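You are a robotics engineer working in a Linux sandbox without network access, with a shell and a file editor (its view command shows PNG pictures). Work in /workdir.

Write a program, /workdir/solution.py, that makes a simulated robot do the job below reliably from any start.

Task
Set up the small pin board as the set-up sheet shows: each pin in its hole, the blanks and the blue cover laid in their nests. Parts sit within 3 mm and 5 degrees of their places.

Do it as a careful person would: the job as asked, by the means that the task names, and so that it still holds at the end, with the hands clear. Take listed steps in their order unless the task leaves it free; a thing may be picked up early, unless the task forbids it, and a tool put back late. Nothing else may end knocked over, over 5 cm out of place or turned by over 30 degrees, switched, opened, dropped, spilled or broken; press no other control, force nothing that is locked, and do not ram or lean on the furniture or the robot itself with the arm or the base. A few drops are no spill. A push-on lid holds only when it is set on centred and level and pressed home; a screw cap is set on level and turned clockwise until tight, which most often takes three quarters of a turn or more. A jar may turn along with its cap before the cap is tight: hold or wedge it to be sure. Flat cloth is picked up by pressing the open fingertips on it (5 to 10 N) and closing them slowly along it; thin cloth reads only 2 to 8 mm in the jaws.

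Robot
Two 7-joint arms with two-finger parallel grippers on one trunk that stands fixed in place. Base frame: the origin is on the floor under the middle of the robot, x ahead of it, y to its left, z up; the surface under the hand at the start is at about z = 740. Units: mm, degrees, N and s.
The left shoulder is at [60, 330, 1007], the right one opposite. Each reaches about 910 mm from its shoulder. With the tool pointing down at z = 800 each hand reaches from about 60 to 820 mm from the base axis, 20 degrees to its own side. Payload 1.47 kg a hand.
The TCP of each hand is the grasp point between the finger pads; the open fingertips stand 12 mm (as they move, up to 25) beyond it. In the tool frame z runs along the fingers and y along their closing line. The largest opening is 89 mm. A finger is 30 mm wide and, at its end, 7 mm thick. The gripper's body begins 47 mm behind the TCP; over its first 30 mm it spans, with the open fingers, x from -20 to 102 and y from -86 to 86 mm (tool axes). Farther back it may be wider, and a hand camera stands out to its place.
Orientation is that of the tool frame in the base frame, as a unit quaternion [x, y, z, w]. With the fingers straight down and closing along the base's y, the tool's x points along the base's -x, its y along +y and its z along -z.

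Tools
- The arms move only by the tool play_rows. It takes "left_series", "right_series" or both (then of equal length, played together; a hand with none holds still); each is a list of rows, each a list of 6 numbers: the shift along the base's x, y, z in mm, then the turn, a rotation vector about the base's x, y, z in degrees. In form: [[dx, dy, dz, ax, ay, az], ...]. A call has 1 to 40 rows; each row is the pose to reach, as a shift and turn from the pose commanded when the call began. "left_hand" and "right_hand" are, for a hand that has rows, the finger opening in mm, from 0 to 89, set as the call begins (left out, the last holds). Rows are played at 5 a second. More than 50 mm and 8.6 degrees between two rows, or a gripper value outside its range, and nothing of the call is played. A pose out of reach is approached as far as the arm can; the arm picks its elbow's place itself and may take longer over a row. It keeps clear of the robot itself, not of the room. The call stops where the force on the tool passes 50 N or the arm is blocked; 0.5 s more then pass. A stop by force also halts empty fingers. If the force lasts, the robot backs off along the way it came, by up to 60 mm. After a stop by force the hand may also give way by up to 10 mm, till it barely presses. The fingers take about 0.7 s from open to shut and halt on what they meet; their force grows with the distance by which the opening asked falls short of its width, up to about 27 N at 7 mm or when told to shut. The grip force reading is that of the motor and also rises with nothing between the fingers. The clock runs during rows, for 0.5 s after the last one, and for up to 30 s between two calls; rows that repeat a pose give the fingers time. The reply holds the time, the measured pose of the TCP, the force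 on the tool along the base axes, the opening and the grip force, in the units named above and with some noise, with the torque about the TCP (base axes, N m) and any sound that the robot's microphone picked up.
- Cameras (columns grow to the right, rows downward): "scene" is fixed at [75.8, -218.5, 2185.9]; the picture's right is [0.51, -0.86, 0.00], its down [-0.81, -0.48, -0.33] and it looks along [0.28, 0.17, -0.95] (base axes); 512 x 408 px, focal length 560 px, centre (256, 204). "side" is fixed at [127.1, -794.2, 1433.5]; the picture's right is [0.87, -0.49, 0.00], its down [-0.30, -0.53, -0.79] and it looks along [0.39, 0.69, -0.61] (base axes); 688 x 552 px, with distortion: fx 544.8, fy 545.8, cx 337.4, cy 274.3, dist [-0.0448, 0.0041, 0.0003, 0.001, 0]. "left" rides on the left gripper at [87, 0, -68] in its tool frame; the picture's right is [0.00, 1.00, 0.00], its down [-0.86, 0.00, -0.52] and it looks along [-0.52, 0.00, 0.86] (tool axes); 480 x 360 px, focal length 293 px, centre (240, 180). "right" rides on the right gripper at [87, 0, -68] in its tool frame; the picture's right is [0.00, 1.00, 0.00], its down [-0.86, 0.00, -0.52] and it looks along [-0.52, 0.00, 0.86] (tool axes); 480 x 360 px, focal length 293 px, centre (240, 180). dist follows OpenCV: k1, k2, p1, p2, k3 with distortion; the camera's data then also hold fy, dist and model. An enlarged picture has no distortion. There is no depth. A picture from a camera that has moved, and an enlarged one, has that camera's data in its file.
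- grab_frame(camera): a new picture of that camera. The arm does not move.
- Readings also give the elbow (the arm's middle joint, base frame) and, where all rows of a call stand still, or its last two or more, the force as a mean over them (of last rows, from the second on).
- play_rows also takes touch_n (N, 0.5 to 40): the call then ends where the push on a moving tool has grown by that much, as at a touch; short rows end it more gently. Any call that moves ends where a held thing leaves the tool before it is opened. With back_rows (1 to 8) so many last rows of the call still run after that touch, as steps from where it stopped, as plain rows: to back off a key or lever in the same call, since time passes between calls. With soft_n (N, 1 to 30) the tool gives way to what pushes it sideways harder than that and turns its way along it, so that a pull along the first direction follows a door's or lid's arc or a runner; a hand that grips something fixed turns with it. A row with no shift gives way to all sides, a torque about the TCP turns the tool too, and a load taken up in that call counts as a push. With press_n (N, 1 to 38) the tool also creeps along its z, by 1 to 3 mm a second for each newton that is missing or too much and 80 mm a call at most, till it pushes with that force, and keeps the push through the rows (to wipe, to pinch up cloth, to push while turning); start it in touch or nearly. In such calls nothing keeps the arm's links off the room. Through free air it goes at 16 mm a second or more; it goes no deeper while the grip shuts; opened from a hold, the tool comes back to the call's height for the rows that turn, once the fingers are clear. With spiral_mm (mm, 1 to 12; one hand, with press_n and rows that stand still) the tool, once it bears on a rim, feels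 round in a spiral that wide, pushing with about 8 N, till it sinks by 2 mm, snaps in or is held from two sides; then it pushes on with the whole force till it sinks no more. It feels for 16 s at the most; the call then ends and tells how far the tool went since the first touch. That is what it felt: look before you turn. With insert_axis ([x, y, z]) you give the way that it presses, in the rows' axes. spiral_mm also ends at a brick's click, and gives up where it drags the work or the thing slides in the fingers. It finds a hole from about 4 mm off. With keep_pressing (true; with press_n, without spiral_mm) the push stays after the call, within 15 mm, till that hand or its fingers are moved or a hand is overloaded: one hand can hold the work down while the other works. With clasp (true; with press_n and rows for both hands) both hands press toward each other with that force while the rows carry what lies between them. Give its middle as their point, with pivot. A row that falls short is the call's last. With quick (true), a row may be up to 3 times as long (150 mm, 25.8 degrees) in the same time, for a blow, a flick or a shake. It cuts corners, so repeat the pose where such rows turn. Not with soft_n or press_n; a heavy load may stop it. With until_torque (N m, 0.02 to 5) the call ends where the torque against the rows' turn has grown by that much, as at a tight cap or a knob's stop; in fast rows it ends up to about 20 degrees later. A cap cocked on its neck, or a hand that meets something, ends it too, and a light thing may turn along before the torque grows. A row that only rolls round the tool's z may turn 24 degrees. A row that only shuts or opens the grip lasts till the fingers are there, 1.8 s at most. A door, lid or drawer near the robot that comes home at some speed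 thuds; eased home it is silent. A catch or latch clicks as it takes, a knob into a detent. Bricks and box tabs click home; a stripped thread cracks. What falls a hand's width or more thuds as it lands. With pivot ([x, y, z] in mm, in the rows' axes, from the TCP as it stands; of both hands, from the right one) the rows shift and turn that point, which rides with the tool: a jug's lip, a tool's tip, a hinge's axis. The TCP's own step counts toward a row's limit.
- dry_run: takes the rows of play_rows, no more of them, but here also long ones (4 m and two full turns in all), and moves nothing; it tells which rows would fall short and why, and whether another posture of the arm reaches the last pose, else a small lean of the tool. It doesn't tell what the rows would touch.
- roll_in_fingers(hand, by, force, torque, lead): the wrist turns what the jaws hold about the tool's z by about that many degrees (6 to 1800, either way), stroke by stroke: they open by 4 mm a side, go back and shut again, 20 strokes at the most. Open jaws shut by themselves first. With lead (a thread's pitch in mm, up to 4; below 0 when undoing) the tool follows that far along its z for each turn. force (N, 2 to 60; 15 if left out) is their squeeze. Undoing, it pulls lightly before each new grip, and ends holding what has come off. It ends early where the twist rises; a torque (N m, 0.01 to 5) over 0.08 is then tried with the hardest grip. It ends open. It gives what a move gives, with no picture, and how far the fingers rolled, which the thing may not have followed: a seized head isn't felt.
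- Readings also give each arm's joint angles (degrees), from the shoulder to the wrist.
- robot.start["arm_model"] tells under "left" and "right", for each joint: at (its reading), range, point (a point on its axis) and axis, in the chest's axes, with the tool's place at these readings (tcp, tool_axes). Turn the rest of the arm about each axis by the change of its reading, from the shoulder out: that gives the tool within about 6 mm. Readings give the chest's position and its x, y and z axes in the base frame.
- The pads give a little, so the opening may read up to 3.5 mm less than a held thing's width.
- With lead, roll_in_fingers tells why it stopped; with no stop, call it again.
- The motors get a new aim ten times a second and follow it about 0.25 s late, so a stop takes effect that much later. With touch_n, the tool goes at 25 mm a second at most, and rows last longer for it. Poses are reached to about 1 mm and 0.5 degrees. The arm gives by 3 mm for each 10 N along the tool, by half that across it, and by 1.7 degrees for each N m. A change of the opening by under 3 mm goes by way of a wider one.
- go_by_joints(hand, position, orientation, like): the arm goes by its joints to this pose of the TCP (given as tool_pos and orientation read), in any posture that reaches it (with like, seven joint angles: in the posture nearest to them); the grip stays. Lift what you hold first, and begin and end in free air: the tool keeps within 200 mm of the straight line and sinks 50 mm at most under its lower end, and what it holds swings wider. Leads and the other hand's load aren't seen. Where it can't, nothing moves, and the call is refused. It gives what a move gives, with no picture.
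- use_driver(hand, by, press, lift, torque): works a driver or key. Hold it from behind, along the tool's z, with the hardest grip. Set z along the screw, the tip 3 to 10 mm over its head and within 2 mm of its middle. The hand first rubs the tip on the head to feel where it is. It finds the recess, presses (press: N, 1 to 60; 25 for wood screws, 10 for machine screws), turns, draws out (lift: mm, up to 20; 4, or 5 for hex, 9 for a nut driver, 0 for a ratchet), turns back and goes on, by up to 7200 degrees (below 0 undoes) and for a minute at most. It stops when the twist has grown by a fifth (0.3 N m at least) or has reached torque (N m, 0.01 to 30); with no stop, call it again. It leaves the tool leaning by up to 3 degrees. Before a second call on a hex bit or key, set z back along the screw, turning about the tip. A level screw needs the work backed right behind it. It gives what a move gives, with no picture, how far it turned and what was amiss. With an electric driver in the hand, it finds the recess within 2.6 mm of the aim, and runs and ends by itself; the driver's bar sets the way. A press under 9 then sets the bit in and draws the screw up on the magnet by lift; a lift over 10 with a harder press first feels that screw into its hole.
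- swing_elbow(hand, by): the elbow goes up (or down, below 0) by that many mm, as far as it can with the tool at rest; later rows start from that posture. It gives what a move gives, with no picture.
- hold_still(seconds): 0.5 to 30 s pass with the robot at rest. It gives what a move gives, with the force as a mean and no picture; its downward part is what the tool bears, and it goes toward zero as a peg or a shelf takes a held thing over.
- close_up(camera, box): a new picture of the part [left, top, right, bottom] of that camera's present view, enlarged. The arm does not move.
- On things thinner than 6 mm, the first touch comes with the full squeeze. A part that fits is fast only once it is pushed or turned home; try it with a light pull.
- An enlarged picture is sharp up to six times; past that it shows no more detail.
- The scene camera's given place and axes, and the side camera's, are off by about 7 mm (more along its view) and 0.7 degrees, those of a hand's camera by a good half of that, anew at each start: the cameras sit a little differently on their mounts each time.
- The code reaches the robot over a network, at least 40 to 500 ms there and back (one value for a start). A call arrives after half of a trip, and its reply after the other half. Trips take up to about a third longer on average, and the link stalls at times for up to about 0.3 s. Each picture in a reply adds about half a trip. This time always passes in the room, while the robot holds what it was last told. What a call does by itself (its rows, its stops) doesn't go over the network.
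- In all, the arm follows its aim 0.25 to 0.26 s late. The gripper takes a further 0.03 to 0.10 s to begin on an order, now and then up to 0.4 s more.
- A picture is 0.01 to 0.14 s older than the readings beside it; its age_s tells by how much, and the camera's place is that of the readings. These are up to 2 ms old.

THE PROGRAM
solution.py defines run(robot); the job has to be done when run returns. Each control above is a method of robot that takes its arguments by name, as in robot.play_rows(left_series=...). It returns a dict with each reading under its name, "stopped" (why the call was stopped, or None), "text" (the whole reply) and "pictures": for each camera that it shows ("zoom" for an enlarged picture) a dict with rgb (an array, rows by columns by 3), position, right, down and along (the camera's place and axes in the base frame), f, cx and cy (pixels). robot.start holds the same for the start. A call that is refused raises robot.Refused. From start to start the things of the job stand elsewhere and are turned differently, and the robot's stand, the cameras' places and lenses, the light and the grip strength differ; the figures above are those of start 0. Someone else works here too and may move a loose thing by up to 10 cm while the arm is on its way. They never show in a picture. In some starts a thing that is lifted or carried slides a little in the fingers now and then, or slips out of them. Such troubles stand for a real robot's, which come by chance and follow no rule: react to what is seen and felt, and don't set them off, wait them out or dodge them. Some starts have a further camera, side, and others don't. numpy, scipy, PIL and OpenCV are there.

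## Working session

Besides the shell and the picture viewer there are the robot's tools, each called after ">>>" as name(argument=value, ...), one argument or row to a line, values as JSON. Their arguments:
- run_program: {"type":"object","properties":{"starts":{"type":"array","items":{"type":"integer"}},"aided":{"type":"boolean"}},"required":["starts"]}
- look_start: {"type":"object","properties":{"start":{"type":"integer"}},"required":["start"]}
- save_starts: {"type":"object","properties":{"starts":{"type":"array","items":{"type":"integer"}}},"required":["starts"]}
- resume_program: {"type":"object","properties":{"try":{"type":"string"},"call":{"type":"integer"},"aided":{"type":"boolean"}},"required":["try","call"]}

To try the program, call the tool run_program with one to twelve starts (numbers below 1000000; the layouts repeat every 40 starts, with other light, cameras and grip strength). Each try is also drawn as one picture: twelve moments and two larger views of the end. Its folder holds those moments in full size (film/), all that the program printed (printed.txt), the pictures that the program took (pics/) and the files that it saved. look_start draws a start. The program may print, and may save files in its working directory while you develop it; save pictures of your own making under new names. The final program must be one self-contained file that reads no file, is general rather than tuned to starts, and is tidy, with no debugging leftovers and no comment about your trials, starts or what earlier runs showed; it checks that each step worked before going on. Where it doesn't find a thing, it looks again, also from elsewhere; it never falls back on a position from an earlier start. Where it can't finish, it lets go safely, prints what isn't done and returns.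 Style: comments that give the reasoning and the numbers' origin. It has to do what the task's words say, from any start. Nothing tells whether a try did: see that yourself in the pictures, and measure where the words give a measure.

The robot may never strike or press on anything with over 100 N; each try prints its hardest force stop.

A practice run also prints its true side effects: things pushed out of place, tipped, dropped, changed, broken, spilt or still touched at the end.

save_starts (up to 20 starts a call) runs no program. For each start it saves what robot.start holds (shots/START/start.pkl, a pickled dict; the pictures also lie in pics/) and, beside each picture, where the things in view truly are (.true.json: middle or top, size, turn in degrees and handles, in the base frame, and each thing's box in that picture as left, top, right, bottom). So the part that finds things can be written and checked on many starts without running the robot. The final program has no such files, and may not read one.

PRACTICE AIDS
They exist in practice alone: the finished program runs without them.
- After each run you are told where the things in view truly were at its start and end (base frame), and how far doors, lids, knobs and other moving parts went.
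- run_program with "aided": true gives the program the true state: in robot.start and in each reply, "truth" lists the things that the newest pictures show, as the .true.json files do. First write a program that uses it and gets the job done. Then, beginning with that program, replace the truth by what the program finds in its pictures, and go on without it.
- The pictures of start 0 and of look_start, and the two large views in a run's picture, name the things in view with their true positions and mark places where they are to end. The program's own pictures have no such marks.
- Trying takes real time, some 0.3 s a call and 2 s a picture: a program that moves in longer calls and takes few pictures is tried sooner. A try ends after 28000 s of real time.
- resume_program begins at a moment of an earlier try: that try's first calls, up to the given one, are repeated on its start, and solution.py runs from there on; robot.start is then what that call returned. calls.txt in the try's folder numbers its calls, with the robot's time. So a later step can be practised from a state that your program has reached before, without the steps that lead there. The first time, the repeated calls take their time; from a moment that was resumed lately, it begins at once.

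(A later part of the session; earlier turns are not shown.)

```bash
cd /workdir; python3 tmp/cov2.py 043; grep -n "def tile" -A6 tmp/off.py; ls runs/043_start335 | head; grep -n -A8 "^PIERCED\|^STRIP\|^COVER" src/40_shapes.py | head -40
```

```text
326 [ 525. -100.] [0.1 0.5 0. ] -0.2 0.68
327 [425. -50.] [0.3 0.6 0. ] 0.0 0.74
328 [ 475. -100.] [-0.1  0.3  0. ] -0.3 0.71
329 [425. -50.] [-0.   0.4  0. ] -0.0 0.74
330 [ 525. -150.] [-0.9  0.4  0. ] -0.5 0.74
331 [475. -50.] [0.2 0.3 0. ] -0.1 0.74
332 [575. -50.] [-0.3  0.4  0. ] 0.5 0.72
333 [ 475. -150.] [-0.7  0.7  0. ] -0.1 0.74
334 [525. -50.] [-0.5  0.4  0. ] 0.1 0.74
335 [ 475. -100.] [-0.6  0.5  0. ] 0.1 0.74
336 [475. -50.] [-0.5  0.6  0. ] 0.3 0.7
337 [525.   0.] [-0.2  0.6  0. ] 0.5 0.71
22:def tile(ims,cols,out='/workdir/tmp/a.png'):
23-    ims=list(ims)
24-    while len(ims)%cols: ims.append(0*ims[0])
25-    cv2.imwrite(out,np.vstack([np.hstack(ims[i:i+cols]) for i in range(0,len(ims),cols)])[:,:,::-1])
26-def label(im,t):
27-    im=np.ascontiguousarray(im); cv2.putText(im,str(t),(3,14),0,.45,(255,255,0),1); return im
28-def draw(v,shape,pose,half=None,size=300,col=(255,0,0),floor=0):
calls.txt
film
film.png
pics
printed.txt
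solution.py
110:STRIP = Plate("strip blank", (120, 48, 2), "steel", [circle(5.8, x, y) for x in (-50, 50) for y in (-14, 14)])
111-NOTCHED = Plate("notched blank", (104, 48, 2), "steel", [rounded(48, 6, 3, -9)],
112-                rim=np.r_[rounded(104, 48, 3)[:30], [[32, -24, 0], [52, -4, 0], [52, 21, 0]]])
113:PIERCED = Plate("pierced blank", (128, 48, 2), "steel",
114-                [circle(17.6, x) for x in (-48, 48)] + [rounded(44, 4, 2, 0, y) for y in (-10, 10)])
115:COVER = Plate("blue cover", (110, 48, 18), "blue", [rounded(4, 24, 0.5, x) for x in (-9, 0, 9)])
116-PARTS = (STRIP, NOTCHED, PIERCED, COVER)
117-
118-# What stays where it is, and must not be hit.
119-BOARD = Plate("pin board", (384, 256, 20))
120-BLOCK = Plate("pin block", (186, 140, 20), cutouts=[circle(11, x, y) for x in (-69, -23, 23, 69) for y in (-46, 0, 46)])
121-RIB = Plate("rib under a blank", (72, 24, 20))
122-SHEET = Plate("sheet", (430, 310, 500))      # taken as solid behind, where its stand is
123-SHEET_SLOPE = 62.0
```

View /workdir/runs/043_start335/film.png

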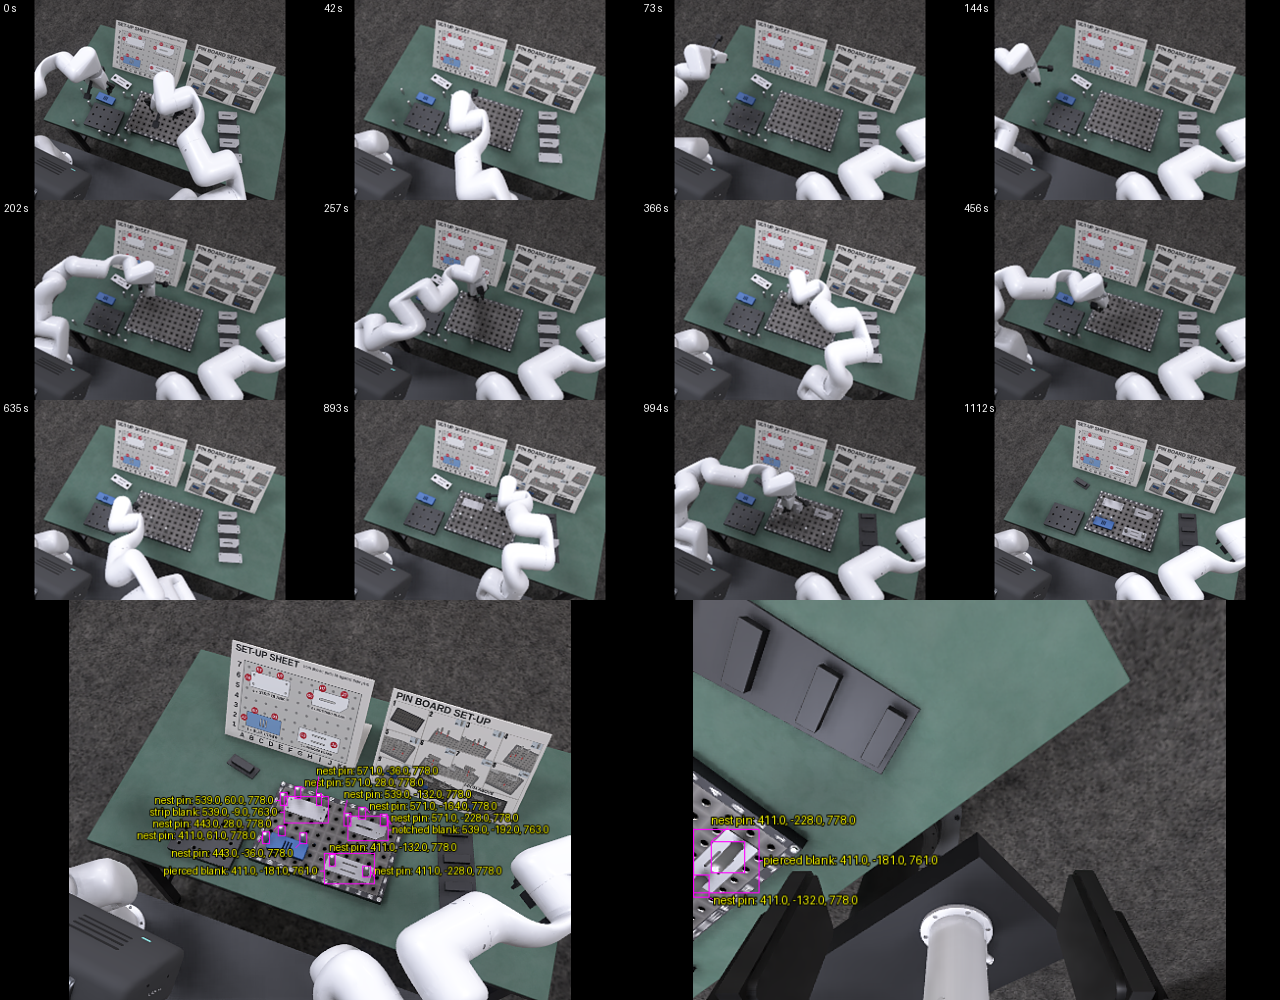

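View /workdir/tmp/a.png

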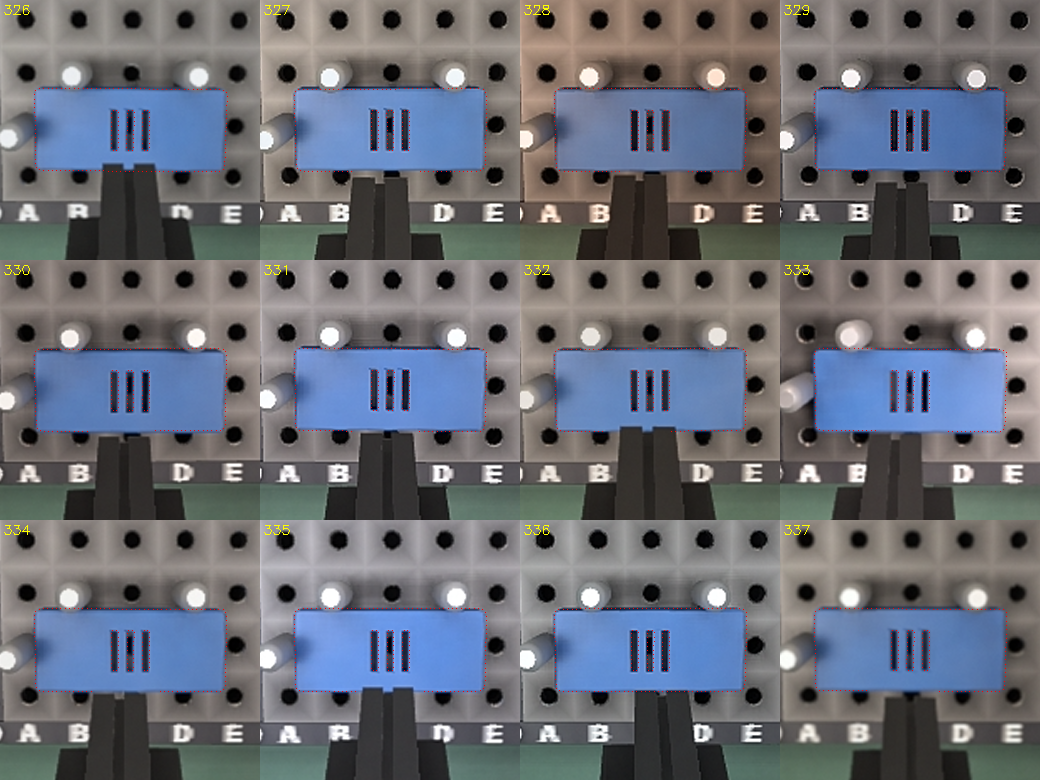

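```bash
cd /workdir && grep -n -B3 -A3 "spiral" runs/043_start335/calls.txt | cut -c1-260 | head -30; grep -h -i -E "thud|sound|crack" runs/043_start*/calls.txt | cut -c1-200 | head; cat src/50_find.py | sed -n '14,360p'
```

```text
    """The outline points that a view shows, with the directions along and across the edge."""
    eye = view.camera.p
    points, along = shape.edges(pose.into(eye))
    points, along = pose.out(points), along @ pose.R.T
    rays = unit(points - eye)
    across = np.cross(along, rays)
    share = np.linalg.norm(across, axis=1)       # a foreshortened piece counts for less
    keep = view.shows(points)
    if shape is PIN and pose.tilt < 8 and abs(pose.p[2] + PIN.tip - SEAT_Z) < 3:
        keep &= points[:, 2] > pose.p[2] + PIN.shoulder - 1      # the spigot is in a hole
    return points[keep], unit(np.cross(rays, across))[keep], unit(across)[keep], share[keep]


def fit(views, shape, pose, play=FREE, axes=np.eye(3), spans=(4, 3, 2, 1.5, 1)):
    """Move a shape's pose until its outline lies on the edges in the views.

    play is counted along and about the given axes. spans are the distances to look for an edge
    in each round.
    """
    freedom = np.kron(np.eye(2), axes) * np.r_[play[:3], np.radians(play[3:])]
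    used = np.zeros(6)
    for span in spans:
        rows, gaps, weights = [], [], []
        for view in views:
            points, along, across, share = seen_edges(view, shape, pose)
            if len(points) < 8:
                continue
            pixel = 1 / view.pixels_per_mm(pose.p)
            steps = np.linspace(-1, 1, 25) * max(span, 1.8 * pixel)
            comb = (points[:, None, None] + steps[:, None, None] * across[:, None, None]
                    + np.array([-0.5, 0.5])[:, None] * along[:, None, None])
            profile = sample(view.colours, view.project(comb)).mean(axis=2)
            slope = np.linalg.norm(np.gradient(profile, steps / pixel, axis=1), axis=2)
            slope *= view.shows(comb[:, :, 0])
            # Take the crest that is strongest, with a preference for near ones.
            before, here, after = slope[:, :-2], slope[:, 1:-1], slope[:, 2:]
            merit = (np.sqrt(here) * (here >= before) * (here >= after) * (before * after > 0)
                     * np.exp(-(steps[1:-1] / steps[-1]) ** 2))
            best = np.arange(len(points)), merit.argmax(axis=1)
            nudge = (after - before)[best] / np.maximum(2 * (2 * here - before - after)[best], 1e-6)
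            gaps.append(steps[1:-1][best[1]] + np.clip(nudge, -1, 1) * (steps[1] - steps[0]))
            strength = merit[best] ** 4 / (merit[best] ** 4 + FAINT_EDGE ** 2)
            weights.append(share * strength / (0.3 + pixel) ** 2)
            rows.append(np.c_[across, np.cross(points - pose.p, across)] @ freedom)
        if not rows:
            break
        rows, gaps, weights = (np.concatenate(each) for each in (rows, gaps, weights))
        step = np.zeros(6)
        for outlier in span * np.array([1.0, 0.5, 0.3, 0.25]):
            trusted = rows.T * weights / (1 + ((gaps - rows @ step) / outlier) ** 2) ** 2
            step = np.linalg.solve(trusted @ rows + np.eye(6), trusted @ gaps - used)
        used += step
        change = freedom @ step
        pose = Pose(pose.p + change[:3], turn(np.degrees(change[3:])) @ pose.R)
    return pose


def gleam(view, axis):
    """The share of a lying pin, given as points on its axis, whose back is brighter than both flanks."""
    side = unit(np.cross(axis[-1] - axis[0], axis[0] - view.camera.p))
    stripes = axis + np.reshape([-7.3, -2.5, 0, 2.5, 7.3], (5, 1, 1)) * side
    grey = sample(view.colours, view.project(stripes))[..., 0] + 5
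    return ramp(grey[1:4].max(axis=0) / grey[[0, 4]].max(axis=0), 0.95, 1.25).mean()


def likeness(views, shape, pose):
    """From 0 to 1: how much of the outline lies on edges, round a plain surface of the right colour."""
    total = weight = 0.0
    for view in views:
        points, along, across, share = seen_edges(view, shape, pose)
        skin = pose.out(shape.skin)
        skin = skin[view.shows(skin)]
        if len(points) < 8 or len(skin) < 3:
            continue
        pixel = max(1 / view.pixels_per_mm(pose.p), 0.4)

        def contrast(direction, at):
            one, other = (sample(view.colours, view.project(at + s * pixel * direction)) for s in (1, -1))
            return np.sum((one - other) ** 2, axis=1) / 4

        on, beside = contrast(across, points), contrast(along, points)
        # Shading runs along a pin too: the edge must also stand out from one of its sides.
        beside += np.minimum(*(contrast(across, points + s * pixel * across) for s in (2.5, -2.5)))
        sharp = on / (on + 2 * beside + (FAINT_EDGE / 2) ** 2)
        # Any stripe has the two long sides, so the ends have to show as well.
        lengthwise = (along @ pose.R @ shape.long_axis) ** 2
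        edge = np.sqrt(np.prod([np.average(sharp, weights=share * part + 1e-3)
                                for part in (lengthwise, 1 - lengthwise)]))
        # Steel mirrors the green mat in places, so colour counts by its root only.
        colour = np.sqrt(sample(view.materials, view.project(skin))[:, shape.material].mean())
        plain = np.mean(1 / (1 + contrast(pose.R @ shape.long_axis, skin) / (2 * FAINT_EDGE) ** 2))
        lying_pin = shape is PIN and pose.tilt > 70
        total += share.sum() * edge * colour * plain * (gleam(view, skin) if lying_pin else 1)
        weight += share.sum()
    return total / weight if weight else 0.0


class PlanView:
    """The views laid over each other on one level. Only what is at that height lines up."""

    CELL = 1.5      # mm; about a pixel of the pictures taken from high up
    low, high = np.array([130.0, -760.0]), np.array([930.0, 700.0])     # the table, as far as the arms reach

    def __init__(self, views, z):
        self.z, size = z, tuple(((self.high - self.low) / self.CELL).astype(int))
        to_base = np.array([[self.CELL, 0, self.low[0]], [0, self.CELL, self.low[1]], [0, 0, z]])
        layers, count = np.zeros((*size[::-1], 2 + len(MATERIALS)), np.float32), np.zeros(size[::-1], np.float32)
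        xs, ys = (self.low[i] + self.CELL * np.arange(size[i]) for i in (0, 1))
        for view in views:
            camera = view.camera
            lens = np.array([[view.f, 0, view.centre[0]], [0, view.f, view.centre[1]], [0, 0, 1]])
            mapping = lens @ camera.R.T @ (to_base - np.outer(camera.p, UP))

            def lay(image):
                return cv2.warpPerspective(image, mapping, size, flags=cv2.INTER_LINEAR | cv2.WARP_INVERSE_MAP)

            steep = np.hypot(xs - camera.p[0], ys[:, None] - camera.p[1]) < 1.2 * (camera.p[2] - z)
            shown = (cv2.erode(lay(view.clear), np.ones((5, 5))) > 0.99) & steep
            if not shown.any():
                continue
            sharpness = self.CELL * view.f / (camera.p[2] - z)
            colours = lay(cv2.GaussianBlur(view.colours, None, 0.4 * sharpness))
            dx, dy = (cv2.Sobel(colours, -1, *order, scale=1 / 8)[shown] for order in ((1, 0), (0, 1)))
            xx, yy, xy = (dx * dx).sum(axis=1), (dy * dy).sum(axis=1), (dx * dy).sum(axis=1)
            # With its angle doubled, an edge reads the same whichever side is the brighter.
            edges = np.c_[xx - yy, 2 * xy] / (xx + yy + FAINT_EDGE ** 2)[:, None]
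            layers[shown] += np.c_[edges, lay(view.materials)[shown]]
            count += shown
        self.layers = cv2.split(layers / np.maximum(count[..., None], 1.3))       # one view alone proves little

    def spread(self, layer, points, values):
        """For each cell, the mean of a layer times values over the points laid round that cell."""
        cells = (points[:, :2] / self.CELL).round().astype(int)
        half = np.abs(cells).max(axis=0)
        kernel = np.zeros(2 * half[::-1] + 1, np.float32)
        np.add.at(kernel, tuple((cells + half).T[::-1]), values / len(points))
        return cv2.filter2D(self.layers[layer], -1, kernel, borderType=cv2.BORDER_CONSTANT)

    def match(self, outline, skin, material, yaws, bare=None):
        """The places where a flat pattern fits, best first, as (score, pose).

        skin are points that show the material, bare points that must not.
        """
        best, best_yaw = np.zeros_like(self.layers[0]), np.zeros_like(self.layers[0])
        for yaw in yaws:
            axes = turn(UP * yaw).T
            points, (x, y, _) = outline[0] @ axes, (outline[1] @ axes).T
            score = self.spread(0, points, y * y - x * x) + self.spread(1, points, -2 * x * y)
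            score *= self.spread(2 + material, skin @ axes, 1.0) ** 2
            if bare is not None:
                score *= 1 - self.spread(2 + material, bare @ axes, 1.0)
            best_yaw[score > best] = yaw
            best = np.maximum(best, score)
        peaks = np.argwhere((best == maximum_filter(best, 9)) & (best > 0.1))
        for cell in sorted(map(tuple, peaks), key=lambda cell: -best[cell]):
            yield float(best[cell]), Pose.flat(*self.low + self.CELL * np.array(cell[::-1]), self.z, best_yaw[cell])


def pin_pose(middle, axis):
    """A pin's roll does not show; its frame is taken with y level, the way the fingers close on it."""
    tilt = np.degrees(np.arccos(np.clip(axis[2], -1, 1)))
    return Pose(middle, turn(UP * bearing(axis)) @ turn([0, tilt, 0]) if tilt > 8 else np.eye(3))


def rest(shape, pose):
    """The nearby pose in which the shape rests squarely on a level surface, or None.

    The heights of these surfaces are known better than a camera can tell them.
    """
    surfaces = np.array([TABLE_Z, BOARD_Z])
    if shape is not PIN:
        heights, square, slant = surfaces + shape.height, Pose.flat(*pose.p, pose.yaw), 6
    elif pose.tilt < 45:
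        heights, square, slant = np.r_[surfaces, SEAT_Z] - PIN.tip, pin_pose(pose.p, UP), 8
    else:
        heights, square = surfaces + PIN_RADIUS, pin_pose(pose.p, heading(bearing(pose.axis)))
        slant = 6 if pose.p[2] < BOARD_Z else 2.5       # higher up, it may rest on its spigot
    step = min(heights - pose.p[2], key=abs)
    if abs(step) < 2.8 and abs(square.tilt - pose.tilt) < slant:
        return square.shifted(UP * step)
    return None


def best_of(views, shape, poses):
    return max((Thing(shape, pose, likeness(views, shape, pose)) for pose in poses), key=lambda thing: thing.merit)


def showing(views, shape, pose):
    return [view for view in views if view.shows(pose.out(shape.skin)).any()]


def settle(views, shape, guess):
    """Fit a shape that rests at a known height. Edges side by side can trap a fit, so it has several starts."""
    starts = [guess, *(guess.shifted(4.5 * turn(UP * angle) @ guess.R[:, 1]) for angle in range(0, 360, 90)),
              *(Pose(guess.p, turn(UP * angle) @ guess.R) for angle in (6, -6))]
    views = showing(views, shape, guess)
    return best_of(views, shape, [fit(views, shape, start, LEVEL, spans=(3, 2, 1.5, 1)) for start in starts])


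def locate(views, shape, *guesses):
    """Fit a shape in views from several places, starting from each guess; returns the best fit."""
    def fitted(guess):
        pose = fit(views, shape, guess)
        resting = rest(shape, pose)
        if resting:
            return fit(views, shape, resting, LEVEL, spans=(2, 1))
        return pin_pose(pose.p, pose.axis) if shape is PIN else pose

    views = showing(views, shape, guesses[0])
    return best_of(views, shape, map(fitted, guesses))


def relocate(views, thing):
    """A tilted thing is blurred in plan view, so its first fit may be a false one: hop out of it."""
    for _ in range(4):
        p, R = thing.pose.p, thing.pose.R
        ways = np.r_[R.T, -R.T]
        hop = locate(views, thing.shape, *[Pose(p + 9 * way, R) for way in ways],
                     *[Pose(p, turn(14 * way) @ R) for way in ways[[0, 1, 3, 4]]])
        if hop.merit < thing.merit + 0.02:
            break
        thing = hop
    return thing


def across_others(views, thing, others):
    """A part that would run into another if it lay flat, lies across it: then its tilt is fitted, too."""
    parts = [other for other in others if other.shape in PARTS]
    if thing.shape in PARTS and any(np.mean(part.distance(thing.hull) < 0.5) > 0.05 for part in parts):
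        return Thing(thing.shape, fit(views, thing.shape, thing.pose), thing.merit)
    return thing


def patterns(shape):
    """The ways a shape can lie, likeliest first, as (height, lines, skin, yaws, poses in the pattern)."""
    def tilted(z, *rotvecs):
        return [Pose(UP * z, turn(sign * np.array(rotvec))) for rotvec in rotvecs for sign in (1, -1)]

    if shape is PIN:
        # Standing, a pin shows a ring where its dome begins.
        ring = PIN_LENGTH - 5
        head = trace(circle(PIN.width), 1.5), lattice(8, 8, 3), [0], [Pose.flat(0, 0, PIN.top - ring)]
        # Lying, its flanks mirror the ground and hardly show, but the gleam on its back does, 5 mm
        # over its axis. Lines across, beyond its ends, count against stripes that run on.
        flank = np.array([(0.94 * z, 0.6 * r, 0) for r, z in PIN.spigot + PIN.body[1:]])
        lines = [flank, flank * [1, -1, 1], [(-39, -8, 0), (-39, 8, 0)], [(39, -8, 0), (39, 8, 0)]]
        back = joined(trace(line, 1.5) for line in lines), lattice(40, 8, 3), range(0, 360, 10)
        return [(TABLE_Z + ring, *head), (SEAT_Z + ring, *head), (BOARD_Z + ring, *head),
                (TABLE_Z + PIN_RADIUS + 5, *back, tilted(-5, (0, 90, 0))),
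                (BOARD_Z + PIN_RADIUS + 5, *back, tilted(-5, (0, 90, 0), (0, 55, 0))),
                (BOARD_Z + 3, *back, tilted(-5, (0, 65, 0), (0, 115, 0)))]
    flat = shape.outline, shape.skin, range(0, shape.symmetry, 4)
    surfaces = (TABLE_Z, BOARD_Z) if shape.height > 10 else (BOARD_Z, TABLE_Z)
    return ([(z + shape.height, *flat, [Pose.flat(0, 0, 0)]) for z in surfaces]
            + [(z + shape.height + 11, *flat, tilted(0, (20, 0, 0), (0, 12, 0))) for z in surfaces])


def on_a_sheet(points, things):
    """Whether what seems to be at these points is rather a sheet's edge, or a drawing on it.

    Near the table the margin is narrow, as a pin may have rolled right up to the sheet.
    """
    margin = np.minimum(0.7 * (points[..., 2] - TABLE_Z), 20)
    return any((thing.distance(points) < margin).any() for thing in things if thing.shape is SHEET)


def seen_twice(part, other):
    """Parts may lie across each other, but one that coincides with another is that one seen again."""
    # Heights are seen least well, and count for less. A wrong shape fits only roughly.
    gaps = other.shape.distance(other.pose.into(part.hull) * [1, 1, 0.3])
    if other.merit > UNCOVERED:
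        return np.mean(gaps < 8) > 0.4
    return gaps.max() < 4 if part.shape is other.shape else np.mean(gaps < 8) > 0.7


def plausible(thing, others):
    """Whether a thing can be where it seems to be, among the others."""
    skin, hull = thing.pose.out(thing.shape.skin), thing.hull
    parts = [other for other in others if other.shape in PARTS]
    if on_a_sheet(skin, others):
        return False
    if thing.shape is not PIN:
        solid = [other for other in others if not (thing.shape is PIERCED and other.shape is PIN)]
        return clearance(skin, solid) > -2 and not any(seen_twice(thing, part) for part in parts)
    # A pin is not seen through a part, and it is borne on both sides of its middle.
    hidden = any(clearance(thing.pose.p + UP * np.c_[0:40], [part]) < 0 for part in parts)
    borne = np.min([hull[:, 2] - TABLE_Z] + [other.distance(hull) for other in others], axis=0) < 3.5
    levers = (hull[borne] - thing.pose.p) @ heading(bearing(thing.pose.axis))
    return not hidden and clearance(skin, others) > 5 and borne.any() and levers.min() < 9 and levers.max() > -9


def search(views, shape, count, known, errors=(), least=DOUBTFUL):
    """Find up to count things of a shape, besides the known things, with a merit of over least.

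    errors are earlier sightings that came to nothing; the same again is believed less each time.
    """
    found, sightings = [], []

    def belief(thing):
        doubts = sum(error.shape is shape and error.distance(thing.pose.p) < 3 for error in errors)
        if shape is not PIN:
            doubts += not rest(shape, thing.pose)       # a tilted outline fits chance edges more easily
        elif thing.pose.tilt > 8:                       # the steel between two slots passes for a lying pin
            doubts += 2 * any(part.distance(thing.pose.p) < 20 for part in known if part.shape is PIERCED)
        return thing.merit * 0.9 ** doubts

    def is_free(spot):
        others = [other for other in known + found if shape is PIN or other.shape is not shape]     # blanks stack
        return clearance(spot[None], others) > (6.5 if shape is PIN else 1) and not on_a_sheet(spot, known)

    def accept(bar):
        for thing in sorted(sightings, key=belief, reverse=True):
            if belief(thing) > bar and len(found) < count and plausible(thing, known + found):
                found.append(across_others(views, thing, known + found))

    for z, outline, skin, yaws, poses in patterns(shape):
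        if len(found) == count:
            break
        matches = ((score, place) for score, place in PlanView(views, z).match(outline, skin, shape.material, yaws)
                   if np.sqrt(score) > least and is_free(place.p))
        for score, place in islice(matches, count - len(found) + 8):
            guesses = [place @ pose for pose in poses]
            fits = [locate(views, shape, *guesses)]
            if len(poses) > 2 and DOUBTFUL < fits[0].merit:
                fits = [relocate(views, fits[0])]
            if len(poses) > 1 and DOUBTFUL < score:
                fits += [settle(views, shape, guess) for guess in guesses if rest(shape, guess)]
            sightings += [Thing(shape, thing.pose, np.sqrt(thing.merit * score)) for thing in fits]
        accept(SURE)
    accept(least)
    return found


def find_sheets(views, board):
    """The set-up sheet and the step card, from the straight edges on which they stand behind the board."""
    half = SHEET.length / 2
    foot, strip = trace([(-half, 0, 0), (half, 0, 0)], 3), lattice(SHEET.length, 14, 6)
    face = Pose(np.zeros(3), turn([SHEET_SLOPE, 0, 0])) @ Pose.flat(0, SHEET.width / 2, 0)
    feet = []
    for score, pose in PlanView(views, TABLE_Z).match(foot, strip + [0, 10, 0], SHEET.material,
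                                                      np.arange(-125, -54, 1.0), bare=strip - [0, 12, 0]):
        apart = all(np.linalg.norm(pose.p - other.p) > 1.8 * half for other in feet)
        if score > 0.2 and pose.p[0] > board.p[0] and apart:
            feet.append(pose)
    return [Thing(SHEET, pose @ face) for pose in feet]
```

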